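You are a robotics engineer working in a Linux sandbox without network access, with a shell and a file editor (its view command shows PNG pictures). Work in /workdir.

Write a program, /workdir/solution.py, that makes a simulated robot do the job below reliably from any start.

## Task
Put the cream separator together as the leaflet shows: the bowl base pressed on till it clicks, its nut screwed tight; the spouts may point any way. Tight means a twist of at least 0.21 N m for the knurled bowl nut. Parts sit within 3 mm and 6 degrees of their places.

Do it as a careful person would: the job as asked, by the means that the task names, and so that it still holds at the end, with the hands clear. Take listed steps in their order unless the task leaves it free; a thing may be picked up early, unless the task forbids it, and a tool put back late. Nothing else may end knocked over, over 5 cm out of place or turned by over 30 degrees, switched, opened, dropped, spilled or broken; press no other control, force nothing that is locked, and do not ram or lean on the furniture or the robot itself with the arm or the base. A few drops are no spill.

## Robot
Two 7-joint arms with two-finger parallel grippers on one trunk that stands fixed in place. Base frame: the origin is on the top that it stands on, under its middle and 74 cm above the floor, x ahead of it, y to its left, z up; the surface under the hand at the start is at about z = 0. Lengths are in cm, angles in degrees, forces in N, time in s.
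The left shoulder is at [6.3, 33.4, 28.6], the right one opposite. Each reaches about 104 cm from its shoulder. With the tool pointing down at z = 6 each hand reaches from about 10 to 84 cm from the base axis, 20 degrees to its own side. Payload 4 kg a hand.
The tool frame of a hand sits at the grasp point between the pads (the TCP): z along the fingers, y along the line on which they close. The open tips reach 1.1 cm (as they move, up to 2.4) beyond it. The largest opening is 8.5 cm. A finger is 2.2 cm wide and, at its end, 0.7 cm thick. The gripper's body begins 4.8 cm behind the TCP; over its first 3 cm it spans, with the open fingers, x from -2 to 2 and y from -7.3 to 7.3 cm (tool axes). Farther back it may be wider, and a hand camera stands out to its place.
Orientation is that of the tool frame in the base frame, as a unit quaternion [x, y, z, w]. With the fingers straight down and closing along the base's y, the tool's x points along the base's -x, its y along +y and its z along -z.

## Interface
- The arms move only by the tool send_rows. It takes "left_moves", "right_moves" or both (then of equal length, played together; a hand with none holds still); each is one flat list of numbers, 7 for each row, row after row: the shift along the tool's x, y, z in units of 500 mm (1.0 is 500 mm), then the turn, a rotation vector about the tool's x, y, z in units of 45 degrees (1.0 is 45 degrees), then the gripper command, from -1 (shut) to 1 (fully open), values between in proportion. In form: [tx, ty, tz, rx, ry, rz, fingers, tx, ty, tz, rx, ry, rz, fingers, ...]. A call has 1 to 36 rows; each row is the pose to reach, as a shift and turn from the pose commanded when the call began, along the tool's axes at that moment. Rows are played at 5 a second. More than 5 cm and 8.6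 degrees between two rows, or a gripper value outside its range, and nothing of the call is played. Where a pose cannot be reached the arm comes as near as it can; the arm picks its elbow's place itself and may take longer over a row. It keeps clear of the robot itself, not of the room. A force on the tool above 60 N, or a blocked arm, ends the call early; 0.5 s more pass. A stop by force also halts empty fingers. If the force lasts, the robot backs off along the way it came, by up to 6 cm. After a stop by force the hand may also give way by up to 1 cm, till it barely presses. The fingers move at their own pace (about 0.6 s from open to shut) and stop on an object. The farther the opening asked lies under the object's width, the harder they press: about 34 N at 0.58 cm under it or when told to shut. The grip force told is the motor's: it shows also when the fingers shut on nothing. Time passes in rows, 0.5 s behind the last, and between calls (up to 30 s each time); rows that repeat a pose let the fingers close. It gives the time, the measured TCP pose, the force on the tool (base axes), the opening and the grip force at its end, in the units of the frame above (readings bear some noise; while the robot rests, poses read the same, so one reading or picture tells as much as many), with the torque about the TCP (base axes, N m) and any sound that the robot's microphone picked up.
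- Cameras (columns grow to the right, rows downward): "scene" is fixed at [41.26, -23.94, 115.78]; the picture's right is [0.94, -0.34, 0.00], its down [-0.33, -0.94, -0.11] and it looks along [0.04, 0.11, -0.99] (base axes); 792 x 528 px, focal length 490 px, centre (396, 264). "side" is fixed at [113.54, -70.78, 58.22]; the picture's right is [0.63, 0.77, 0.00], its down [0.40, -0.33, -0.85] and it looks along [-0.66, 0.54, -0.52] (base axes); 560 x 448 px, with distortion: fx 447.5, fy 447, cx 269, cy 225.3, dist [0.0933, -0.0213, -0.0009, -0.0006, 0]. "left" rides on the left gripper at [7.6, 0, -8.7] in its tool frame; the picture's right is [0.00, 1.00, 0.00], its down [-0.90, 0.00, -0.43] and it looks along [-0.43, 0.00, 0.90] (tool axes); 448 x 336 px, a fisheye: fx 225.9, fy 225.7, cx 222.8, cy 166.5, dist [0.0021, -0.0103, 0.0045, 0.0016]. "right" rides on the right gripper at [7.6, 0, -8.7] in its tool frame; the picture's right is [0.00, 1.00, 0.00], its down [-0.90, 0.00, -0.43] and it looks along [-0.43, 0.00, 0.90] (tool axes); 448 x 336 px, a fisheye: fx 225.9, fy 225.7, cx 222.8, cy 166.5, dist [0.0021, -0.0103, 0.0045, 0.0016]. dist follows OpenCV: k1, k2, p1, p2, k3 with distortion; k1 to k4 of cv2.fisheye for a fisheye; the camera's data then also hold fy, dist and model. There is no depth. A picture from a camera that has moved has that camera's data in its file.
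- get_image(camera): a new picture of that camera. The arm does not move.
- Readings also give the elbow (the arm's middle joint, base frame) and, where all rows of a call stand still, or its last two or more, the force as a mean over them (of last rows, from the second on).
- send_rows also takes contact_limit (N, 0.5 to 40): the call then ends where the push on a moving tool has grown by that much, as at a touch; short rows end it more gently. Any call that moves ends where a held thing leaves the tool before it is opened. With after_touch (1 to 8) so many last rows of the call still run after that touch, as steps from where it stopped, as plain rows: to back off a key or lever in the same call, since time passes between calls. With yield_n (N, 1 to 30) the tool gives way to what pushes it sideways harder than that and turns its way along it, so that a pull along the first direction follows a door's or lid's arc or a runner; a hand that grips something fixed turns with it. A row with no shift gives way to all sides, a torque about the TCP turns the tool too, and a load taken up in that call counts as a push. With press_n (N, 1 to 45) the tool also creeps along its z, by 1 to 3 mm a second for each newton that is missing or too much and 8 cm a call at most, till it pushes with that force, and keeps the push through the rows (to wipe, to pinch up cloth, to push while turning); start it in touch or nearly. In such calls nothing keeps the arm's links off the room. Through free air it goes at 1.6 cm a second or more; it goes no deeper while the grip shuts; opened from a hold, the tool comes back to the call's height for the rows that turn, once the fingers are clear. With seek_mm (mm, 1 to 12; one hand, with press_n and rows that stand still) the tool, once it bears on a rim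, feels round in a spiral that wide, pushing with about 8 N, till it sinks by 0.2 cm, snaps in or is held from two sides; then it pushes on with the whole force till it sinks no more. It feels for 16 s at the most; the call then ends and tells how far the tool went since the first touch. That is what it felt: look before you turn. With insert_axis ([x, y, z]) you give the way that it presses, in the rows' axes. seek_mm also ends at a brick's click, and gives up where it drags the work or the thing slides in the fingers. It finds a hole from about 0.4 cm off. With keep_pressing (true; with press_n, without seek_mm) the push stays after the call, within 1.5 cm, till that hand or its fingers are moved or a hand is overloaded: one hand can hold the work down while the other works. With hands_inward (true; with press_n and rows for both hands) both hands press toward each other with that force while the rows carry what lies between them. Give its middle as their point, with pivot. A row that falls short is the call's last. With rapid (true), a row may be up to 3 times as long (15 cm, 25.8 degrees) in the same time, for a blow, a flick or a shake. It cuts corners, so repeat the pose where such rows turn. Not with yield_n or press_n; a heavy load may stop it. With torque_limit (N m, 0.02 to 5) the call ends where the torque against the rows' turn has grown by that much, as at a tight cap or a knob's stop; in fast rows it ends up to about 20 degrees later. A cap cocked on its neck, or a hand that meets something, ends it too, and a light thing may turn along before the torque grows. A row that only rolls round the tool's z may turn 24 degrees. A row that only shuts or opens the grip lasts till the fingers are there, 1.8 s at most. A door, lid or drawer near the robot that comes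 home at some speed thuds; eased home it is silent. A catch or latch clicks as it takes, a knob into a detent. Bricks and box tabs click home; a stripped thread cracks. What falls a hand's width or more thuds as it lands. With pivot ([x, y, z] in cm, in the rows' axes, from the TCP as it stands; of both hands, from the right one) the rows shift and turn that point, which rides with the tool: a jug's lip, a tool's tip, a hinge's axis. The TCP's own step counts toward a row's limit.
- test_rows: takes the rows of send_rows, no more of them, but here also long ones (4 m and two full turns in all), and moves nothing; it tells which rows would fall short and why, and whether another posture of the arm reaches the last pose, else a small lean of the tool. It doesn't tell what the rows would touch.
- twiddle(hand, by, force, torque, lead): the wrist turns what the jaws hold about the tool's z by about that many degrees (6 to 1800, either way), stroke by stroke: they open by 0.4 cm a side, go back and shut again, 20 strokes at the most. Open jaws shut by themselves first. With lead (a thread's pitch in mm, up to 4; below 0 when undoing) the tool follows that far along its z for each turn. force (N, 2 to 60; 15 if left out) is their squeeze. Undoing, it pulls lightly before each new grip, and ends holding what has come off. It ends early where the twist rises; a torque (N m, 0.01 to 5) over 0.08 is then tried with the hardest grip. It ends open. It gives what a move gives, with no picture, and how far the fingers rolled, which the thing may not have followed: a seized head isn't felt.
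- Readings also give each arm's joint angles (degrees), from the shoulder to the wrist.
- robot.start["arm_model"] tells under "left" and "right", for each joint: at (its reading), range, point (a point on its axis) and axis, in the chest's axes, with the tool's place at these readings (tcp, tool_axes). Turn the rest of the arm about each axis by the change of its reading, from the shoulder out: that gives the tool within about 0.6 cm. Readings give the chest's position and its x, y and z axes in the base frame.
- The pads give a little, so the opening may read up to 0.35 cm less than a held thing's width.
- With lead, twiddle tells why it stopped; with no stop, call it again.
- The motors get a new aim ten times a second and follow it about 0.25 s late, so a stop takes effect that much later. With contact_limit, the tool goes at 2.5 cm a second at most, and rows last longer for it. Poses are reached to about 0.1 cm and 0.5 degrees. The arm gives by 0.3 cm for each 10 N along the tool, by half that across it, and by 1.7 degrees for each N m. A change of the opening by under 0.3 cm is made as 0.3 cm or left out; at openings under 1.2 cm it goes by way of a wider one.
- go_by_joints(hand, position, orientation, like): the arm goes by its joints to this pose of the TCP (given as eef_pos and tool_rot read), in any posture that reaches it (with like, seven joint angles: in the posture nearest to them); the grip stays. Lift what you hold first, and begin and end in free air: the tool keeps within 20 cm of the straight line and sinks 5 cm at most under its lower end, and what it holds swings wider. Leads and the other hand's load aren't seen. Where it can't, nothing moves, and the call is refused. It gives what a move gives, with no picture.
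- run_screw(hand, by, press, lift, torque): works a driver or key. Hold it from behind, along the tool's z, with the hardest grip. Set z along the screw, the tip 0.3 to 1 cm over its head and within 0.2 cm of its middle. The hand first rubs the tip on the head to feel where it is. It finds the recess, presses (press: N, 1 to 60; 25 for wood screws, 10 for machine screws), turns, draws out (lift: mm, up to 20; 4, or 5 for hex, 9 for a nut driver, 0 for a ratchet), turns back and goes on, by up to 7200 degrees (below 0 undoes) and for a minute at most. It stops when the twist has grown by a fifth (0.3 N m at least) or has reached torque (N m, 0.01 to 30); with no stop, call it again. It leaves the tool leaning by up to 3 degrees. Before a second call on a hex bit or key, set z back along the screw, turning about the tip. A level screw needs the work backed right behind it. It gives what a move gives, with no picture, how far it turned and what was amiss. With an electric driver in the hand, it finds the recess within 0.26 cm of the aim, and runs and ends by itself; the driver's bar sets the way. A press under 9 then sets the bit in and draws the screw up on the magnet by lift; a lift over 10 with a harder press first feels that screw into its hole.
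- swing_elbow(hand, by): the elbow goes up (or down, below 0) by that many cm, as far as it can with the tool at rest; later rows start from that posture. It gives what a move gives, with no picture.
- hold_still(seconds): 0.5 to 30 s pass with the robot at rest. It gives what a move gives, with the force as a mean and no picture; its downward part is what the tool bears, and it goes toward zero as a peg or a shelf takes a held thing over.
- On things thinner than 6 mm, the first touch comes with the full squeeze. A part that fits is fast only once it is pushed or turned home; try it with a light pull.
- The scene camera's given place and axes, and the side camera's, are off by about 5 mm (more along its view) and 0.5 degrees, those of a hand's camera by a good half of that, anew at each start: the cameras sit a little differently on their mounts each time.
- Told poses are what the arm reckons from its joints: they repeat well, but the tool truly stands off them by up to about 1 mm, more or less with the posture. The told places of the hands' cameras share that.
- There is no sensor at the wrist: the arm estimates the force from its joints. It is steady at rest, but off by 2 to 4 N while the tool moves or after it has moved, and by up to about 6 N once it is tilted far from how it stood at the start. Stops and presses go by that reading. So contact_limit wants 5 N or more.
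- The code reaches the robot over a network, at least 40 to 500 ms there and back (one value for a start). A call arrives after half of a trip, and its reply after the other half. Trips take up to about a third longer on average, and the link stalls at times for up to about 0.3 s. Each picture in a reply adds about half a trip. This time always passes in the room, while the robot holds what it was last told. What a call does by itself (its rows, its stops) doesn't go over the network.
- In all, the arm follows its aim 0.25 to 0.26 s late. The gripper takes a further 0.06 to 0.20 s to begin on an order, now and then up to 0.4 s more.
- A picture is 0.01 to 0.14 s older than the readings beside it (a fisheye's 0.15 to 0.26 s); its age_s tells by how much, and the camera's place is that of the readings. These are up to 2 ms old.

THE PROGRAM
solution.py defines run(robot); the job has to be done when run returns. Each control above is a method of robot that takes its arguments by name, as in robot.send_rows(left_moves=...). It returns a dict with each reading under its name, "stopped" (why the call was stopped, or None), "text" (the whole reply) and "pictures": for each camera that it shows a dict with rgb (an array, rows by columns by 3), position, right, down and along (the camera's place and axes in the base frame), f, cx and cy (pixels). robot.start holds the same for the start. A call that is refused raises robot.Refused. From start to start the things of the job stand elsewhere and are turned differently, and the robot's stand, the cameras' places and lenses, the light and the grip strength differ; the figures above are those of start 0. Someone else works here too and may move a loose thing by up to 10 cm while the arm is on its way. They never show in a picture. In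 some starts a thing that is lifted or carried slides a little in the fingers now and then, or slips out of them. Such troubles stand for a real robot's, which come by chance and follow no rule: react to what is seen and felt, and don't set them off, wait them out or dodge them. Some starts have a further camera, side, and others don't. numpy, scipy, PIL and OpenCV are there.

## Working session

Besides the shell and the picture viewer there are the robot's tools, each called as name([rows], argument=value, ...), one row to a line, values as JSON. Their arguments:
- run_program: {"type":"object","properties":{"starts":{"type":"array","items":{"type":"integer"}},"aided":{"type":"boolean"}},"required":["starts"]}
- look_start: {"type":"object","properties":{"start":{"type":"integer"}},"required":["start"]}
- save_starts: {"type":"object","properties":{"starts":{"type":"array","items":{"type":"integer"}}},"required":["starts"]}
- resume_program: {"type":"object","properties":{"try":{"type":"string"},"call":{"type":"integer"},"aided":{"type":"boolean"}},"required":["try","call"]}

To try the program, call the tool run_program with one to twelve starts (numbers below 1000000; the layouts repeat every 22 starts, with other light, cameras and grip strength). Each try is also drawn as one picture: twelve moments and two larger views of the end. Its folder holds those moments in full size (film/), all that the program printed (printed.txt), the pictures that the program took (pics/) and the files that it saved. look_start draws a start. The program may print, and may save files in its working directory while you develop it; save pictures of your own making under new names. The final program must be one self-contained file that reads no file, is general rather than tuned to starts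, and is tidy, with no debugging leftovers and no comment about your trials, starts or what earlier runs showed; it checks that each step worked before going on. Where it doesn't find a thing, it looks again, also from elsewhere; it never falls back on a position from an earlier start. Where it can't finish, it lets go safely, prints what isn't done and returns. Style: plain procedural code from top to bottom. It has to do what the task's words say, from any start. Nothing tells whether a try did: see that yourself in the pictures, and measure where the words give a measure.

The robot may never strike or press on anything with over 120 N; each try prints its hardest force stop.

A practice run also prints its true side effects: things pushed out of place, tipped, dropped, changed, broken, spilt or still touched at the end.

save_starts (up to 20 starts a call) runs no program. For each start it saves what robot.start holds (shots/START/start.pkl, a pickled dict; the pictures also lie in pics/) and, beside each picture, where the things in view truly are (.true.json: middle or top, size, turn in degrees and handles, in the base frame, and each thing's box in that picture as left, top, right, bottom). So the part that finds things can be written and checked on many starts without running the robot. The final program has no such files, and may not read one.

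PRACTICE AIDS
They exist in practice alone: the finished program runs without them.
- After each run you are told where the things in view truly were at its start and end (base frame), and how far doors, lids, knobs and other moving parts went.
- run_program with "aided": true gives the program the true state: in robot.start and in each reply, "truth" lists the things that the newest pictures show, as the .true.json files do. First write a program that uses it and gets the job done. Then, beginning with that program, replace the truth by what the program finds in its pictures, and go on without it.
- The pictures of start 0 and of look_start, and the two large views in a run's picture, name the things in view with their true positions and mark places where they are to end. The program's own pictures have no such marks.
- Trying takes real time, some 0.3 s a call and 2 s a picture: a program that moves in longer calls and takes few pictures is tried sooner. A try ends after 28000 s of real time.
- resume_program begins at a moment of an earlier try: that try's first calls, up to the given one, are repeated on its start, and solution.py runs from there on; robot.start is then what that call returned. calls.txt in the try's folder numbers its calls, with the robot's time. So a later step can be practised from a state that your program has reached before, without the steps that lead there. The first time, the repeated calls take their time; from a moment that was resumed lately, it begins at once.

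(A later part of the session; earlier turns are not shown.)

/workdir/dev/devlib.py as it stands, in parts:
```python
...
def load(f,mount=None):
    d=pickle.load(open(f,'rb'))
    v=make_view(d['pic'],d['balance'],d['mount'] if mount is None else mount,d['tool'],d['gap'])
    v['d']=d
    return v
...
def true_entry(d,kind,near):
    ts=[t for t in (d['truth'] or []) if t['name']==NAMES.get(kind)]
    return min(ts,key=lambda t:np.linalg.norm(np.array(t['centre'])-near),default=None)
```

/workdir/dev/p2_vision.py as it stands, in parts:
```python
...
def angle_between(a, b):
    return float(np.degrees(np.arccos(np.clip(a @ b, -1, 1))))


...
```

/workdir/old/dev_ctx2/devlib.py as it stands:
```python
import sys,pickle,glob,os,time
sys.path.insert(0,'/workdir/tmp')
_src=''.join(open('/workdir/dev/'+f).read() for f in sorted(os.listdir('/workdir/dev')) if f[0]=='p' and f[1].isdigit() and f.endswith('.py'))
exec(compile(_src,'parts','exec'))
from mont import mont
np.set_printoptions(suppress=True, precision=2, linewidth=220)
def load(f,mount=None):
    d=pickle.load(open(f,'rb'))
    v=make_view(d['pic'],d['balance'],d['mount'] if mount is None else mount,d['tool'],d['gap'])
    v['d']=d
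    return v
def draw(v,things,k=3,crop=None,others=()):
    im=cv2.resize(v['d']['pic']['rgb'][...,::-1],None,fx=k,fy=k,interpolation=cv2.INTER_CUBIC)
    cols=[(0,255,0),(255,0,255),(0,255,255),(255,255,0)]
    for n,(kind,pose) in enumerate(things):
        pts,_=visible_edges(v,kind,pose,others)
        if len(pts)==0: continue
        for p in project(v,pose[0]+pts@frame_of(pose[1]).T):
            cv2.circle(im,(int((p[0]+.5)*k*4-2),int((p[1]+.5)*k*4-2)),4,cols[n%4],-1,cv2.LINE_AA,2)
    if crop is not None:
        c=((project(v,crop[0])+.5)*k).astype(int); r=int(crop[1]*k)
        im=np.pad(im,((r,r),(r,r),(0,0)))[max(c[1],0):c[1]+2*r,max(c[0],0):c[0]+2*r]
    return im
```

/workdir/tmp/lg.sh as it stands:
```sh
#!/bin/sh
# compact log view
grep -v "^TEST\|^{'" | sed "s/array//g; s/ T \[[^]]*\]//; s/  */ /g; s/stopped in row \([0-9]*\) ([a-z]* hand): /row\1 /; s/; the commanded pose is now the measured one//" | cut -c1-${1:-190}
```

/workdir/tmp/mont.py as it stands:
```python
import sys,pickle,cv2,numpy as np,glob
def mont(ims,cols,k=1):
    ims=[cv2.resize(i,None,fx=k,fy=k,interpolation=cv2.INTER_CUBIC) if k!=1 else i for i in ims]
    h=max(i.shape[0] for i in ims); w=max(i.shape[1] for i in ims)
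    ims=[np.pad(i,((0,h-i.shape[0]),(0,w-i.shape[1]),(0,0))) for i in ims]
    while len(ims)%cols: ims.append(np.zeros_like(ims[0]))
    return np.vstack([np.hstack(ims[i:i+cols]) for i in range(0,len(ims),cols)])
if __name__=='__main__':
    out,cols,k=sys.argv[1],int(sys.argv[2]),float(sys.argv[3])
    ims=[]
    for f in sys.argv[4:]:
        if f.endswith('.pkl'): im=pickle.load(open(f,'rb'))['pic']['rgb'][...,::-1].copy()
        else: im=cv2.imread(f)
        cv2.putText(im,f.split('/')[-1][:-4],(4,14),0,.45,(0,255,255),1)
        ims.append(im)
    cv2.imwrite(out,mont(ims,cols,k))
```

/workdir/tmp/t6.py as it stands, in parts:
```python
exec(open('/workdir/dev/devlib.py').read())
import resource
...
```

```bash
cd /workdir; awk '/== fit nut 1/,/== fit nut 3/' runs/017_start0/log.txt | grep -v "^  #" | tmp/lg.sh 250; cat > tmp/t7.py <<'E'
exec(open('/workdir/dev/devlib.py').read())
import json
rows=[]
for r in sorted(glob.glob('/workdir/runs/017_*')):
    vs=sorted(glob.glob(r+'/v*.pkl'))
    for hf in sorted(glob.glob(r+'/h*.pkl')):
        h=pickle.load(open(hf,'rb')); kind=h['kind']
        f=r+'/'+h['view']; i=vs.index(f)
        d=pickle.load(open(f,'rb')); g=pickle.load(open(vs[i-1],'rb'))
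        if g['gap'] is None or abs(g['tool'][0][2]-d['tool'][0][2])<5: continue
        a=true_entry(g,kind,g['tool'][0]); b=true_entry(d,kind,d['tool'][0])
        est=h['new'][0]-h['hold'][0]
        if a and b:
            tr=(np.array(b['centre'])-d['tool'][0])@d['tool'][1]-(np.array(a['centre'])-g['tool'][0])@g['tool'][1]
            if np.abs(tr).max()>.22 or np.abs(est).max()>0 or b['tilt']>2: print(r[-7:],h['view'],'true',tr,'tilt',b['tilt'],'est',est,'%.0f'%angle_between(h['new'][1],h['hold'][1]),'hold axis',h['hold'][1])
        elif np.abs(est).max()>0: print(r[-7:],h['view'],'est',est,'%.0f'%angle_between(h['new'][1],h['hold'][1]))
E
python3 tmp/t7.py; grep -c "== fit" runs/017*/log.txt; grep "== fit.* [1-9]$" runs/017*/log.txt | grep -v nut
```

```text
== fit nut 1
likeliest nut [(([ 43.21, -13.34, 16.74]), ([-0.03, -0.03, -1. ]), 0.76), (([ 59.35, -22.09, -0.66]), ([ 0. , -0.01, 1. ]), 0.44), (([ 35.87, -11.84, 3.15]), ([-0.92, 0.02, 0.39]), 0.29)]
plan nut right [28.42 0. 0. ] 3.3
spot nut [ 43.19 -13.34 15.54] [(([ 43.22, -13.36, 15.54]), 0.39), (([36.59, 6.68, 15.54]), 0.39), (([ 43.22, -13.36, 15.54]), 0.34)]
== fit nut 2
likeliest nut [(([ 43.22, -13.33, 16.79]), ([-0.03, -0.02, -1. ]), 0.75), (([ 52.93, -17.62, 1.65]), ([ 0.64, -0.62, 0.46]), 0.5), (([ 59.44, -22.15, -0.27]), ([0.05, 0.07, 1. ]), 0.35)]
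plan nut right [28.42 0. 0. ] 3.6
spot nut [ 43.19 -13.34 15.59] [(([ 43.26, -13.35, 15.59]), 0.39), (([36.44, 6.63, 15.59]), 0.4), (([ 43.25, -13.36, 15.59]), 0.34)]
== fit nut 3
_start1 v292_left_nut.pkl est [ 0.39  0.04 -0.49] 0
start11 v098_right_disc.pkl true [ 0.05 -0.03  0.36] tilt 2 est [0. 0. 0.] 0 hold axis [ 0. -0. -1.]
_start2 v141_right_disc.pkl true [ 0.08 -0.13 -0.23] tilt 9 est [-0.38 -0.07  0.47] 0 hold axis [ 0. -0. -1.]
_start2 v347_right_nut.pkl est [ 0.25 -0.02 -0.32] 0
_start3 v140_left_disc.pkl true [ 0.02 -0.01 -0.03] tilt 4 est [0. 0. 0.] 0 hold axis [-0.  0. -1.]
_start3 v246_right_neckeddisc.pkl true [ 0.02 -0.04 -0.04] tilt 0 est [ 0.01  0.   -0.5 ] 8 hold axis [ 0.  0. -1.]
_start3 v253_right_neckeddisc.pkl true [-0.1   0.07 -0.05] tilt 2 est [-0.26  0.02  0.42] 0 hold axis [ 0.14  0.   -0.99]
_start4 v203_right_disc.pkl true [-0.05 -0.03  0.2 ] tilt 4 est [0. 0. 0.] 0 hold axis [-0.01  0.   -1.  ]
runs/017_start0/log.txt:19
runs/017_start1/log.txt:19
runs/017_start10/log.txt:19
runs/017_start11/log.txt:19
runs/017_start2/log.txt:21
runs/017_start3/log.txt:19
runs/017_start4/log.txt:19
runs/017_start5/log.txt:18
runs/017_start8/log.txt:19
runs/017_start9/log.txt:21
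runs/017_start2/log.txt:== fit disc 1
runs/017_start2/log.txt:== fit hood 1
runs/017_start9/log.txt:== fit base 1
runs/017_start9/log.txt:== fit disc 1
```

```bash
cd /workdir; for s in 2 9; do echo "=== $s"; grep -n "== fit\|left the tool\|thud\|heard" runs/017_start$s/log.txt | tmp/lg.sh 200 | cut -c1-220 | grep -v "== fit disc 0\|== fit nut"; done; grep -h "left the tool\|heard" runs/017*/log.txt | grep -v "snap" | tmp/lg.sh 260; grep -c SHORT runs/017*/log.txt;  grep -h "^touched\|^down.* [12] " runs/017*/log.txt | tmp/lg.sh
```

```text
=== 2
27:== fit base 0
54: #61 t=160.4 r [ 36.75 -24.82 12.51 15.88 -20.01 -0. ] F [3.4, 0.5, 17.6] gap 1.37 29.4 J [ 2 32 -18 107 9 63 -9] ['heard: snap']
60:== fit distributor 0
179:== fit disc 1
323:== fit necked disc 0
352:== fit hood 0
366: #301 t=537.7 r [ 34.32 -44.58 11.34 -16.1 0.15 -0.21] F [1.1, 0.8, -1.5] gap 0.0 24.2 J [-21 18 2 128 -1 33 7] ['row7 the held thing left the tool']
367:== fit hood 1
=== 9
27:== fit base 0
41: #52 t=123.4 r [ 45.88 -20.75 18.05 17.72 0.3 -0.28] F [0.8, -0.2, 0.8] gap 0.0 29.9 J [ 3 24 -20 103 10 54 -9] ['row5 the held thing left the tool']
42:== fit base 1
70: #76 t=155.4 r [ 43.25 -13.38 14.34 28.38 0.61 -0.39] F [-5.7, -3.8, 28.0] gap 1.35 37.2 J [ 12 28 -22 106 14 48 -13] ['heard: snap']
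76:== fit distributor 0
277:== fit disc 1
330:== fit necked disc 0
359:== fit hood 0
 #301 t=537.7 r [ 34.32 -44.58 11.34 -16.1 0.15 -0.21] F [1.1, 0.8, -1.5] gap 0.0 24.2 J [-21 18 2 128 -1 33 7] ['row7 the held thing left the tool']
 #370 t=859.4 l [ 40.97 19.82 20.47 -24.94 -7.84 4.62] F [0.0, 2.1, -0.6] gap 0.0 25.3 J [ 4 24 -28 101 16 67 -13] ['row4 the held thing left the tool']
 #52 t=123.4 r [ 45.88 -20.75 18.05 17.72 0.3 -0.28] F [0.8, -0.2, 0.8] gap 0.0 29.9 J [ 3 24 -20 103 10 54 -9] ['row5 the held thing left the tool']
runs/017_start0/log.txt:1
runs/017_start1/log.txt:1
runs/017_start10/log.txt:2
runs/017_start11/log.txt:1
runs/017_start2/log.txt:2
runs/017_start3/log.txt:1
runs/017_start4/log.txt:1
runs/017_start5/log.txt:1
runs/017_start8/log.txt:1
runs/017_start9/log.txt:2
down nut 1 False (([41.03, 9.96, 17.23]), ([-0., 0., 1.])) rest 16.7
down nut 1 True (([41.09, 9.98, 17.17]), ([0., 0., 1.])) rest 16.7
down nut 2 False (([41.03, 9.94, 17.16]), ([-0., 0., 1.])) rest 16.7
down nut 2 True (([41.03, 9.95, 17.12]), ([ 0.01, -0.01, 1. ])) rest 16.7
down base 1 False (([ 35.93, -24.95, 6.64]), ([-0., 0., 1.])) rest 6.65
```

```bash
cd /workdir; sed -n '148,200p' runs/017_start2/log.txt | tmp/lg.sh 220; echo ......; sed -n '250,290p' runs/017_start9/log.txt | tmp/lg.sh 220; echo .....; grep -B22 -A10 "left the tool" runs/017_start3/log.txt | tmp/lg.sh 220; grep -h SHORT -B2 runs/017_start10/log.txt | tmp/lg.sh
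```

```text
 #130 t=268.0 r [ 48.85 -48.02 11.47 -48.57 0.06 0.15] F [2.0, 0.1, 1.4] gap 6.8 0.0 J [-21 33 -2 101 2 46 -30] 
spot disc [ 48.91 -47.94 2.62] [(([ 49.28, -47.88, 2.62]), 0.8)]
plan disc right [-48.36 0. 0. ] 5.6
 #132 t=269.8 r [ 49.3 -47.91 7.75 -48.57 0.06 0.15] F [1.7, 0.1, 0.3] gap 6.8 0.1 J [-21 37 -2 102 2 41 -31] 
spot disc [ 49.28 -47.88 2.62] [(([ 49.26, -47.9 , 2.62]), 0.82)]
 #134 t=271.0 r [ 49.29 -47.91 7.74 -48.57 0.06 0.15] F [1.6, 0.1, 0.4] gap 6.8 0.1 J [-21 37 -2 102 2 41 -31] 
 #135 t=273.0 r [ 49.23 -47.91 4.96 -48.57 -0.05 0.1 ] F [1.9, 1.0, -0.5] gap 6.8 0.0 J [-20 40 -2 103 2 37 -31] 
 #136 t=275.2 r [ 49.23 -47.89 3.59 -48.57 -0.05 0.1 ] F [1.5, -0.9, -1.2] gap 6.8 0.2 J [-20 41 -2 104 2 35 -31] 
 #137 t=277.0 r [ 49.24 -47.9 3.63 -48.57 0.06 0.15] F [1.4, -1.0, -0.9] gap 5.49 29.9 J [-20 41 -2 104 2 35 -31] 
 true in tool bowl disc [-0.1 -0.04 0.03] tilt 1 [49.2, -47.8, 3.6]
gripped disc [ 49.26 -47.9 2.62] [ 49.23 -47.85 2.62] [0. 0. 1.] 0.88 gap 5.49
 #139 t=278.7 r [ 49.26 -47.88 6.14 -48.57 0.01 0.26] F [0.4, 0.2, -1.6] gap 5.49 29.2 J [-20 38 -2 103 1 39 -30] 
 #140 t=282.1 r [ 35.96 -25.15 19.9 15.74 -0.31 0.27] F [2.5, 0.5, -1.2] gap 5.35 27.1 J [ -8 10 -25 119 5 52 -4] 
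 true in tool bowl disc [-0.02 -0.16 -0.2 ] tilt 9 [35.9, -25.0, 20.1]
steady disc [-0.38 -0.07 0.47] match 0.65
hold disc (([-0.05, -0.02, 1.01]), ([ 0., -0., -1.])) shift [-0.38 -0.07 0.47] turn 0.0 match 0.65
 #142 t=283.9 r [ 36.42 -25.06 18.98 15.74 0.14 0.21] F [3.4, 0.3, 0.2] gap 5.35 26.6 J [ -7 12 -25 119 6 50 -6] 
 #143 t=285.8 r [ 36.4 -25.05 16.74 15.63 0.14 0.21] F [2.4, -0.2, 1.9] gap 5.35 26.8 J [ -6 14 -24 122 8 46 -7] 
 #144 t=288.2 r [ 36.43 -25.05 15.67 15.63 0.14 0.21] F [2.1, 0.1, 0.0] gap 5.35 26.7 J [ -6 15 -24 123 9 44 -8] 
 #145 t=290.1 r [ 36.41 -25.1 13.61 15.63 0.14 0.21] F [1.0, -0.3, -0.4] gap 5.35 26.7 J [ -4 18 -23 124 10 39 -10] 
 #146 t=292.2 r [ 36.37 -25.07 13.06 15.63 0.14 0.21] F [1.5, -0.6, 0.4] gap 5.35 26.7 J [ -4 18 -22 125 11 38 -10] ['row7 touch']
 #147 t=293.6 r [ 36.38 -25.06 13.06 15.63 0.14 0.21] F [1.2, -0.6, 0.2] gap 5.35 27.0 J [ -4 18 -22 125 11 38 -10] ['row2 touch']
down disc 0 False (([ 35.94, -25.09, 11.58]), ([-0., -0., 1.])) rest 11.3
 #148 t=294.8 r [ 36.38 -25.06 13.06 15.63 0.14 0.21] F [1.5, -0.6, -0.4] gap 6.83 0.0 J [ -4 18 -22 125 11 38 -10] 
 #149 t=296.2 r [ 36.45 -25.03 16.1 15.63 0.24 0.08] F [2.9, 0.6, -1.9] gap 6.83 0.0 J [ -5 15 -24 122 8 44 -8] 
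 #150 t=297.9 r [ 36.36 -25.03 20.11 15.63 0.26 0.2 ] F [2.4, -0.3, -0.4] gap 6.83 0.1 J [ -7 10 -24 118 5 53 -4] 
seated disc 1 [-0.01 0.03 1.87] tilt 0.6 match 0.60
 #152 t=300.0 r [ 25.36 -28.05 24.7 15.67 -7.88 -0.07] F [3.0, 1.0, -1.2] gap 8.51 0.1 J [-10 -4 -23 123 -1 69 4] 
 #154 t=301.9 r [ 35.08 -18.13 24.65 15.87 -0.1 0.13] F [1.6, -0.4, -2.1] gap 8.51 0.2 J [ 0 9 -30 110 5 62 -16] 
 #156 t=303.9 r [ 38.82 -31.51 24.63 15.74 -0.08 0.24] F [1.9, 0.7, -0.4] gap 8.51 0.0 J [-16 8 -20 110 3 62 10] 
seated disc 3 [-0.01 -0.03 1.91] tilt 0.5 match 0.52
== fit disc 1
 #158 t=306.5 r [ 25.28 -28.05 20.04 15.78 -8.13 -0.15] F [3.2, 1.7, -0.9] gap 8.51 0.1 J [-10 1 -25 129 1 59 1] 
 #160 t=308.4 r [ 35.11 -18.17 19.94 15.63 -0.24 -0.08] F [2.9, 1.6, -1.6] gap 8.51 0.1 J [ -1 13 -33 116 9 54 -21] 
 #162 t=310.2 r [ 38.83 -31.58 19.96 15.74 -0.21 0.14] F [1.6, -0.3, 0.6] gap 8.51 0.2 J [-20 13 -26 116 7 53 6] 
likeliest disc [(([ 35.41, -25.41, 12.01]), ([0.43, 0.24, 0.87]), 0.74), (([ 33.29, -26.7 , 6.85]), ([-0.97, -0.21, 0.13]), 0.49), (([ 35.92, -24.08, 15.42]), ([-0.37, 0.8 , 0.47]), 0.41)]
plan disc right [ 28.68 -14. 0. ] 1.5
 #164 t=326.3 r [ 37.49 -24.28 21.41 28.55 -13.93 -0.25] F [2.3, 0.1, -2.6] gap 6.83 0.0 J [ -4 22 -30 103 12 72 -2] 
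fallen (([ 35.42, -25.41, 12. ]), ([0.42, 0.24, 0.87])) 0.7866117289867958
plan disc right [ 29.82 -14. 0. ] 1.9
 #166 t=328.8 r [ 36.61 -24.73 17.51 29.66 -13.94 -0.11] F [2.2, 2.2, -1.4] gap 6.83 0.1 J [ -4 24 -29 109 14 65 -2] 
fallen (([ 35.42, -25.42, 12. ]), ([0.42, 0.24, 0.87])) 0.7964839745513115
 #168 t=330.0 r [ 36.62 -24.73 17.53 29.75 -13.86 -0.24] F [2.2, 2.3, -1.4] gap 6.83 0.0 J [ -4 24 -29 109 14 65 -2] 
 #169 t=332.2 r [ 35.98 -25.08 14.47 29.66 -13.94 -0.11] F [3.1, 2.4, 0.0] gap 6.83 0.0 J [ -3 26 -28 112 16 59 -4] 
 #170 t=334.5 r [ 35.73 -25.26 13.24 29.75 -13.97 -0.21] F [2.8, 2.2, -0.6] gap 6.83 0.1 J [ -2 27 -27 114 16 57 -5] 
 #171 t=336.4 r [ 35.73 -25.25 13.25 29.75 -13.86 -0.24] F [2.8, 2.3, -0.5] gap 5.6 29.7 J [ -2 27 -27 114 16 57 -5] 
 true in tool bowl disc [ 0.26 -0.1 0.5 ] tilt 29 [35.8, -25.1, 12.7]
gripped disc [ 35.42 -25.42 12. ] [ 35.46 -25.4 11.96] [0.4 0.23 0.88] 0.73 gap 5.6
 #173 t=338.1 r [ 35.76 -25.24 15.77 29.75 -13.86 -0.24] F [0.2, 2.2, -1.4] gap 5.6 30.1 J [ -3 24 -28 112 15 61 -3] 
 #174 t=340.7 r [ 35.65 -25.2 20.08 15.83 13.84 0.28] F [2.9, -0.7, -1.1] gap 5.6 29.1 J [-14 0 -28 131 -2 35 4] 
 true in tool bowl disc [ 0.2 -0.12 0.44] tilt 2 [35.9, -25.0, 19.7]
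steady disc [ 0.03 0.03 -0.02] match 0.78
hold disc (([ 0.01, -0.01, 1.33]), ([ 0.24, 0. , -0.97])) shift [ 0.03 0.03 -0.02] turn 0.0 match 0.78
......
 #210 t=345.4 r [ 73.97 -36.07 7.79 -1.95 0.12 -0.23] F [-0.2, 0.0, 0.9] gap 6.81 0.0 J [-5 64 -9 42 8 74 -3] 
spot disc [ 73.94 -36.12 2.62] [(([ 73.95, -36.13, 2.62]), 0.79)]
 #212 t=346.3 r [ 73.97 -36.07 7.8 -1.95 0.12 -0.23] F [-0.3, 0.0, 0.7] gap 6.81 0.1 J [-5 64 -9 42 8 74 -3] 
 #213 t=348.2 r [ 73.94 -36.14 5. -1.95 0.12 -0.23] F [1.0, 0.1, 2.0] gap 6.81 0.0 J [-5 66 -8 43 8 71 -3] 
 #214 t=350.4 r [ 73.97 -36.09 3.7 -1.95 0.12 -0.23] F [0.5, -1.2, 1.9] gap 6.81 0.1 J [-5 67 -8 44 8 70 -3] 
 #215 t=351.7 r [ 74. -36.06 3.75 -2.29 -0. 0.11] F [0.1, 0.1, 2.1] gap 5.49 36.9 J [-5 67 -8 44 8 70 -3] 
 true in tool bowl disc [-0.1 0.04 0.15] tilt 1 [73.9, -36.1, 3.6]
gripped disc [ 73.95 -36.13 2.62] [ 73.93 -36.13 2.62] [0. 0. 1.] 0.87 gap 5.49
 #217 t=353.2 r [ 73.99 -36.09 6.27 -2.29 -0. 0.11] F [0.9, -0.3, 0.1] gap 5.49 36.7 J [-5 65 -8 42 8 73 -3] 
 #218 t=357.2 r [ 43.23 -13.28 20.02 28.24 0.14 0.08] F [0.8, -1.1, 1.4] gap 5.49 37.0 J [ 12 24 -22 100 10 58 -9] 
 true in tool bowl disc [-0.12 -0.04 0.22] tilt 1 [43.1, -13.3, 19.8]
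steady disc [-0.01 -0.01 0.03] match 0.92
hold disc (([-0.07, 0.08, 1.13]), ([-0., -0., -1.])) shift [-0.01 -0.01 0.03] turn 0.0 match 0.92
 #220 t=358.7 r [ 43.18 -13.31 18.57 28.71 0.14 0.08] F [1.6, -0.1, 2.1] gap 5.49 36.9 J [ 12 24 -22 102 11 56 -9] 
 #221 t=360.4 r [ 43.28 -13.27 16.42 28.71 0.14 0.08] F [0.5, -0.1, 1.5] gap 5.49 36.2 J [ 13 26 -21 103 12 52 -10] 
 #222 t=362.8 r [ 43.25 -13.31 15.36 28.71 0.14 0.08] F [1.0, 0.8, 1.6] gap 5.49 36.4 J [ 13 27 -21 104 12 51 -10] 
 #223 t=364.5 r [ 43.23 -13.36 13.23 28.71 0.14 0.08] F [1.1, -0.3, 2.0] gap 5.49 36.1 J [ 14 29 -20 106 13 47 -11] 
 #224 t=366.5 r [ 43.26 -13.25 12.41 28.71 0.14 0.08] F [1.0, -0.9, 1.9] gap 5.49 36.7 J [ 14 30 -20 106 14 46 -12] 
down disc 0 False (([ 43.24, -13.35, 11.28]), ([-0., -0., 1.])) rest 11.3
 #225 t=367.8 r [ 43.26 -13.25 12.41 28.71 0.14 0.08] F [1.0, -0.7, 2.0] gap 6.84 0.0 J [ 14 30 -20 106 14 46 -12] 
 #226 t=368.8 r [ 43.22 -13.31 15.46 28.71 0.14 0.08] F [0.2, -0.3, 0.5] gap 6.84 0.1 J [ 13 27 -21 104 12 51 -10] 
 #227 t=370.3 r [ 43.23 -13.31 20.22 28.71 0.14 0.08] F [0.5, 0.0, 1.0] gap 6.84 0.0 J [ 12 23 -22 100 10 59 -8] 
seated disc 1 [ 0.04 0.05 -0.08] tilt 0.1 match 0.75
== fit disc 0
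plan disc right [-32.77 0. 0. ] 5.9
 #229 t=375.0 r [ 51.33 -62.39 11.61 -32.52 -0.11 -0.03] F [3.2, 0.9, 5.8] gap 6.84 0.0 J [-32 42 1 82 -1 56 1] 
spot disc [ 51.31 -62.5 2.62] [(([ 50.55, -61.98, 2.62]), 0.31), (([ 40.84, -57.12, 2.62]), 0.31), (([ 45.93, -58.63, 2.62]), 0.28)]
== fit disc 1
 #231 t=377.1 r [ 41.96 -56.52 19.98 -32.99 0.03 -0.11] F [0.7, 0.3, 0.7] gap 8.52 0.1 J [-34 23 0 99 0 58 0] 
 #233 t=378.7 r [ 55.91 -57.2 19.99 -32.99 -0.19 -0.17] F [-0.3, -0.4, 1.8] gap 8.52 0.2 J [-26 38 0 72 0 70 -7] 
 #235 t=380.4 r [ 48.44 -68.9 20.02 -32.88 -0. 0. ] F [1.7, 1.5, 2.5] gap 8.55 0.0 J [-40 38 1 72 0 70 8] 
likeliest disc [(([ 46.76, -69.17, 18.15]), ([-0.78, -0.3 , 0.54]), 0.25), (([ 42.54, -80.72, 5.89]), ([ 0.62, 0.63, -0.47]), 0.21), (([ 44.51, -77.09, 11.12]), ([-0.57, -0.81, 0.18]), 0.19)]
 #237 t=399.5 r [ 33.46 -18.65 31.99 28.38 0.14 0.08] F [0.4, -0.1, 0.2] gap 8.52 0.1 J [ 0 1 -28 103 1 76 0] 
 #239 t=401.2 r [40.72 -6.82 31.92 28.71 -0.08 0.14] F [-0.6, -0.7, 2.1] gap 8.52 0.0 J [ 13 21 -34 82 12 80 -19] 
 #241 t=402.8 r [ 47.37 -19.08 32.01 28.71 0.06 0.22] F [0.1, 0.6, 0.7] gap 8.52 0.1 J [ -3 20 -30 82 10 80 1] 
likeliest disc [(([ 30.28, -34.38, 11.51]), ([-0.57, 0.82, -0.04]), 0.39), (([ 37.47, -36.95, 15.98]), ([-0.75, 0.66, -0.08]), 0.32), (([48.25, 17.44, 1.73]), ([-0.54, 0.57, 0.62]), 0.28)]
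 #243 t=421.6 r [21.09 -5.91 31.97 61.59 -0.16 -0.04] F [0.0, -0.3, 0.5] gap 8.52 0.0 J [ 15 3 -48 102 2 76 -1] 
 #245 t=423.3 r [20.81 7.92 31.96 61.49 -0.26 0.02] F [0.2, -0.6, 1.1] gap 8.52 0.0 J [ 38 24 -49 82 18 82 -26] 
 #247 t=424.9 r [33.07 1.32 32.03 61.49 -0.1 0.06] F [-0.1, -0.5, 1.1] gap 8.52 0.1 J [ 21 24 -47 82 18 82 -6] 
likeliest disc [(([ 13.41, -21.83, 14.53]), ([ 0.94, -0.33, -0.05]), 0.69), (([ 9.39, 27.16, 10.25]), ([-0.52, -0.86, -0.02]), 0.5), (([55.88, 9.46, 2.32]), ([-0.6 , 0.61, -0.52]), 0.26)]
 #249 t=441.6 r [ 16.09 -32.99 31.94 59.17 23.72 -0.06] F [0.5, -1.6, 1.9] gap 8.52 0.1 J [ -1 -38 26 129 -8 83 82] ["right hand out of reach, approached as far as the arm can: row 17 (row 17: the arm would meet the robo
.....
 #351 t=810.8 l [ 38.86 13.07 20.03 -21.56 -0.02 0.11] F [-0.8, -0.4, -0.8] gap 8.52 0.0 J [ 8 20 -30 106 12 57 -22] 
likeliest nut [(([40.92, 19.94, 16.71]), ([-0.01, 0.05, -1. ]), 0.74), (([35.28, 26.04, 6.37]), ([-0.79, 0.03, 0.61]), 0.47), (([45.2 , 26.23, 18. ]), ([-0.49, 0.52, 0.7 ]), 0.42)]
plan nut left [-21.2 0. 0. ] 3.3
 #353 t=826.3 l [ 41.08 19.99 23.7 -21.2 0.09 0.13] F [1.6, 0.3, -1.0] gap 4.32 0.0 J [ -3 16 -29 104 9 62 -8] 
spot nut [41.06 19.97 15.51] [(([40.86, 19.97, 15.51]), 0.33), (([46.19, 39.34, 15.51]), 0.43), (([45.71, 37.12, 15.51]), 0.37)]
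== fit nut 4
 #355 t=828.5 l [ 30.7 23.95 19.98 -21.2 0.06 -0.34] F [1.7, 2.0, 0.5] gap 8.52 0.1 J [ -8 4 -29 126 2 51 -1] 
 #357 t=830.5 l [ 44.54 26.09 19.95 -21.2 -0.11 -0.02] F [0.2, 0.9, 0.9] gap 8.52 0.1 J [-10 21 -26 105 11 57 0] 
 #359 t=832.5 l [ 39.48 13.13 19.99 -21.2 -0.04 0.23] F [0.0, -0.3, 0.6] gap 8.52 0.0 J [ 9 21 -29 106 12 57 -21] 
likeliest nut [(([40.77, 19.96, 16.64]), ([-0.12, 0.21, -0.97]), 0.7), (([34.99, 26.74, 7.02]), ([-0.77, -0.03, 0.63]), 0.52), (([45.32, 24.83, 18.28]), ([-0.33, 0.82, 0.46]), 0.42)]
plan nut left [-45.22 -8. 0. ] 1.5
 #361 t=848.4 l [ 41.15 18.92 23.98 -45.06 -7.93 3.55] F [-0.5, 0.2, -0.5] gap 4.32 0.1 J [ 3 21 -32 98 17 72 5] 
fallen (([40.61, 20.15, 15.43]), ([ 0.16, -0.13, 0.98])) 0.36535721522622033
plan nut left [-24.95 -8. 0. ] 1.8
 #363 t=851.3 l [ 41.14 19.64 20.12 -25.04 -7.99 3.17] F [0.6, 0.8, 1.1] gap 4.32 0.0 J [ 3 24 -28 100 15 67 -12] 
fallen (([40.72, 20.18, 15.36]), ([ 0.1 , -0.13, 0.99])) 0.3974613504772104
 #365 t=852.7 l [ 41.19 19.53 19.95 -24.94 -7.95 4.59] F [0.0, -0.1, 0.8] gap 4.32 0.2 J [ 5 24 -28 101 16 67 -13] 
 #366 t=853.8 l [ 41.04 19.65 19.28 -24.94 -8.06 4.57] F [0.5, -0.2, 0.6] gap 4.32 0.1 J [ 5 25 -28 102 16 66 -14] 
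 #367 t=856.1 l [ 41.02 19.8 17.98 -24.94 -7.95 4.59] F [0.6, 1.3, 0.7] gap 4.32 0.1 J [ 5 26 -27 103 17 64 -14] 
 #368 t=857.7 l [ 41.06 19.81 18.13 -24.83 -7.94 4.6 ] F [-0.1, 3.1, 2.6] gap 2.76 34.2 J [ 5 26 -27 103 17 64 -14] 
 true in tool necked disc [0.62 0.35 5.08] tilt 1 [41.0, 19.9, 13.0]
gripped nut [40.72 20.18 15.36] [40.72 20.1 15.37] [ 0.07 -0.08 0.99] 0.37 gap 2.76
 #370 t=859.4 l [ 40.97 19.82 20.47 -24.94 -7.84 4.62] F [0.0, 2.1, -0.6] gap 0.0 25.3 J [ 4 24 -28 101 16 67 -13] ['row4 the held thing left the tool']
 #371 t=860.8 l [ 40.97 19.81 20.45 -24.94 -7.95 4.59] F [0.0, 2.2, -0.6] gap 4.36 0.0 J [ 4 24 -28 101 16 68 -13] 
 #372 t=862.0 l [ 40.93 19.76 23.47 -24.94 -7.84 4.62] F [-0.6, 0.2, -1.4] gap 4.36 0.0 J [ 4 21 -28 98 14 72 -11] 
 #373 t=862.8 l [ 40.92 19.76 23.43 -24.94 -7.95 4.59] F [-0.8, 0.3, -1.6] gap 4.36 0.1 J [ 4 22 -28 98 14 72 -11] 
== fit nut 5
 #374 t=864.6 l [ 30.59 23.92 19.96 -21.32 0.11 0.02] F [0.1, 2.1, -0.2] gap 8.48 0.0 J [ -7 3 -28 126 2 51 -1] 
 #376 t=866.6 l [ 44.42 26.08 19.95 -21.32 -0. 0. ] F [0.4, 1.5, 0.5] gap 8.48 0.1 J [ -7 20 -23 106 9 56 2] 
 #378 t=868.6 l [ 39.31 13.2 19.97 -21.32 0.09 0.13] F [0.8, 1.2, 0.3] gap 8.48 0.1 J [ 11 20 -26 106 10 56 -20] 
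likeliest nut [(([40.93, 19.99, 16.72]), ([-0. , -0.02, -1. ]), 0.68), (([40.79, 19.94, 16.72]), ([-0.25, 0.03, -0.97]), 0.63), (([50.53, 9.86, 1.18]), ([-0. , -0.88, 0.47]), 0.54)]
plan nut left [-21.2 0. 0. ] 3.3
 #380 t=900.4 l [ 41.02 19.96 23.67 -21.43 0.23 0.04] F [0.5, 0.5, -0.2] gap 4.32 0.0 J [ -1 15 -27 104 8 62 -7] 
plan base right [ -1.76 -14. 0. ] 3.7
 #42 t=127.1 r [ 44.78 -57.42 39.05 -31.1 0.14 -0.08] F [0.3, 0.8, 0.6] gap 8.52 0.0 J [-175 -43 -84 65 -47 112 41] ['right hand out of reach, approached as far as the arm can: row 16 (row 1
 SHORT right [ 44.84 -57.91 39. -32. 0. 0. ]
--
 #67 t=175.5 r [ 36.29 -24.91 14.61 15.95 -14.07 -0.23] F [0.8, 0.2, 0.9] gap 2.79 0.0 J [ 2 25 -18 111 8 59 -8] 
 #68 t=177.0 r [ 36.29 -24.77 16.46 15.85 -14.05 -0.13] F [0.0, -0.2, 0.7] gap 2.79 0.2 J [ 2 23 -18 110 7 62 -8] 
 SHORT right [ 36.3 -24.89 17.6 15.84 -14.13 -0.14]
```

```bash
cd /workdir; sed -n '290,330p' runs/017_start9/log.txt | tmp/lg.sh 250 | head -24; grep -h "^survey" runs/017_start9/log.txt; for s in 0 1 2 3 4 5 8 9 10 11; do grep -h "^survey" runs/017_start$s/log.txt | tail -1 | python3 -c "
import sys
l=sys.stdin.read(); t=eval(l[l.index('['):]); print($s,len(t),sorted((m,k) for k,p,m in t)[:5])"; done; python3 tmp/mont.py tmp/m.png 3 1 runs/017_start9/v004* runs/017_start9/v03[0-9]* runs/017_start9/v04[01]*
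```

```text
 #249 t=441.6 r [ 16.09 -32.99 31.94 59.17 23.72 -0.06] F [0.5, -1.6, 1.9] gap 8.52 0.1 J [ -1 -38 26 129 -8 83 82] ["right hand out of reach, approached as far as the arm can: row 17 (row 17: the arm would meet the robot's body; short by 3.5 cm and 
 SHORT right [ 3.33 -38.18 20. 58.34 30. 0. ]
 #251 t=447.7 r [ 8.03 -17.28 20.03 58.37 -13.68 -6.35] F [0.6, -1.7, 1.5] gap 8.52 0.0 J [ 20 4 -64 130 4 64 -28] 
 #253 t=449.7 r [ 19.89 -24.57 20.01 58.21 -13.78 6.51] F [-0.7, 0.0, 0.1] gap 8.52 0.0 J [ -5 2 -37 129 2 64 24] 
likeliest disc [(([ 17.26, -23.9 , 17.2 ]), ([-0.44, 0.9 , -0.03]), 0.26), (([ 9.14, -19.19, 17.76]), ([-0.33, -0.33, 0.89]), 0.25), (([ 9.19, -30.81, 11.97]), ([ 0.21, 0.98, -0.01]), 0.2)]
 #255 t=462.3 r [ 48.96 -31.24 32.02 2.98 0.11 -0. ] F [-0.3, -0.1, 0.8] gap 8.52 0.0 J [ -7 17 -13 84 4 79 -3] 
 #257 t=463.9 r [ 60.64 -23.66 31.97 3.09 -0. 0. ] F [0.2, -1.4, 1.1] gap 8.52 0.0 J [ 4 36 -12 55 7 90 -11] 
 #259 t=465.8 r [ 61.33 -37.56 32.05 2.98 0. 0.11] F [0.8, 1.1, 1.0] gap 8.52 0.0 J [-11 36 -13 55 7 90 3] 
likeliest disc [(([ 78.98, -30.73, 2.75]), ([0.26, 0.01, 0.97]), 0.74), (([36.65, -6.54, -0.06]), ([-0.12, 0.11, 0.99]), 0.47), (([ 44.49, -57.39, -0.48]), ([-0.07, 0.01, 1. ]), 0.31)]
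 #261 t=472.5 r [ 67.96 -31.2 19.96 2.06 -0. 0. ] F [-1.0, 0.0, 2.0] gap 8.52 0.1 J [ -3 48 -11 53 8 79 -4] 
 #263 t=474.3 r [ 79.74 -23.77 20.07 2.24 14.86 1.44] F [0.1, -0.8, 1.2] gap 8.52 0.0 J [ 4 57 -10 37 9 72 -8] 
 #265 t=476.1 r [ 80.24 -37.66 20.02 2.16 15.15 -1.44] F [0.7, -0.6, 0.3] gap 8.52 0.0 J [ -6 57 -10 37 9 71 3] 
likeliest disc [(([ 79.36, -30.68, 2.73]), ([-0. , -0.01, 1. ]), 0.72), (([ 79.36, -30.68, 2.73]), ([-0. , -0.01, 1. ]), 0.72), (([ 79.36, -30.68, 2.73]), ([-0. , -0.01, 1. ]), 0.72)]
plan disc right [2.19 8. 0. ] 4.6
 #267 t=479.3 r [ 78.18 -30.73 11.6 1.96 7.92 -0.14] F [1.7, -0.8, 1.4] gap 6.84 0.0 J [-1 62 -8 39 8 71 -3] 
spot disc [ 79.36 -30.68 2.62] [(([ 79.32, -30.74, 2.62]), 0.73)]
plan disc right [2.15 8. 0. ] 4.6
 #269 t=480.9 r [ 78.54 -30.76 7.75 1.96 7.92 -0.14] F [1.0, -0.3, 1.4] gap 6.84 0.0 J [ -1 65 -10 40 11 67 -4] 
spot disc [ 79.32 -30.74 2.62] [(([ 79.35, -30.73, 2.62]), 0.7)]
 #271 t=481.8 r [ 78.63 -30.71 7.79 1.96 8.03 -0.14] F [0.2, -0.7, 1.3] gap 6.84 0.0 J [ -1 65 -10 40 11 67 -4] 
 #272 t=483.7 r [ 79.06 -30.68 5.16 1.96 8.03 -0.14] F [0.9, -0.2, 2.1] gap 6.84 0.1 J [ -1 68 -10 40 11 65 -4] 
 #273 t=485.9 r [ 79.18 -30.73 3.9 1.96 7.92 -0.14] F [0.8, 0.5, 1.7] gap 6.84 0.0 J [ -1 69 -10 40 11 64 -4] 
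 #274 t=487.8 r [ 79.2 -30.72 3.9 1.97 8.03 -0.25] F [1.1, 0.5, 3.6] gap 5.49 36.2 J [ -1 69 -10 40 11 64 -4] 
 true in tool bowl disc [ 0.06 -0.02 0.31] tilt 0 [79.3, -30.7, 3.6]
survey 18 [('disc', [67.8, -31.2], 0.75), ('base', [48.1, -30.2], 0.74), ('hood', [69.3, -49.1], 0.74), ('disc', [62.5, -25.9], 0.75), ('nut', [57.2, -2.6], 0.76), ('disc', [73.1, -36.5], 0.74), ('skim spout', [41.0, 5.6], 0.7), ('cream spout', [28.3, 20.7], 0.69), ('float', [52.8, -9.3], 0.72), ('disc', [67.9, -20.5], 0.71), ('disc', [62.6, -15.2], 0.68), ('necked disc', [44.7, -45.6], 0.68), ('tank', [14.3, 7.0], 0.6), ('distributor', [36.7, -35.8], 0.66), ('tap plug', [57.2, -20.6], 0.65), ('disc', [78.5, -31.1], 0.62), ('disc', [73.2, -25.8], 0.61), ('float chamber', [28.3, -4.5], 0.53)]
survey 18 [('float chamber', [29.1, -3.8], 0.76), ('skim spout', [41.7, 6.2], 0.73), ('tank', [15.3, 7.4], 0.65), ('hood', [70.3, -48.6], 0.71), ('float', [53.6, -8.7], 0.71), ('disc', [74.1, -25.3], 0.67), ('cream spout', [28.9, 21.5], 0.64), ('disc', [74.1, -36.0], 0.66), ('disc', [68.8, -30.7], 0.66), ('disc', [63.2, -25.4], 0.65), ('disc', [68.8, -20.0], 0.65), ('base', [49.0, -29.6], 0.64), ('disc', [63.3, -14.7], 0.65), ('nut', [58.0, -2.1], 0.66), ('tap plug', [57.9, -20.0], 0.59), ('necked disc', [45.6, -44.9], 0.57), ('disc', [51.3, -62.5], 0.55), ('distributor', [37.6, -35.1], 0.52)]
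0 18 [(0.66, 'distributor'), (0.67, 'base'), (0.69, 'disc'), (0.71, 'tap plug'), (0.73, 'disc')]
1 18 [(0.66, 'necked disc'), (0.72, 'distributor'), (0.72, 'tap plug'), (0.73, 'base'), (0.73, 'disc')]
2 18 [(0.53, 'tank'), (0.59, 'base'), (0.64, 'tap plug'), (0.67, 'distributor'), (0.69, 'disc')]
3 18 [(0.46, 'nut'), (0.58, 'tank'), (0.61, 'tap plug'), (0.64, 'necked disc'), (0.64, 'skim spout')]
4 18 [(0.55, 'disc'), (0.59, 'base'), (0.63, 'tap plug'), (0.66, 'distributor'), (0.68, 'cream spout')]
5 18 [(0.57, 'distributor'), (0.62, 'base'), (0.63, 'tap plug'), (0.69, 'necked disc'), (0.7, 'tank')]
8 18 [(0.51, 'distributor'), (0.52, 'tank'), (0.55, 'necked disc'), (0.55, 'tap plug'), (0.56, 'cream spout')]
9 18 [(0.52, 'distributor'), (0.55, 'disc'), (0.57, 'necked disc'), (0.59, 'tap plug'), (0.64, 'base')]
10 18 [(0.59, 'disc'), (0.61, 'base'), (0.68, 'tank'), (0.69, 'cream spout'), (0.7, 'tap plug')]
11 18 [(0.56, 'tank'), (0.61, 'disc'), (0.64, 'distributor'), (0.65, 'cream spout'), (0.65, 'tap plug')]
```

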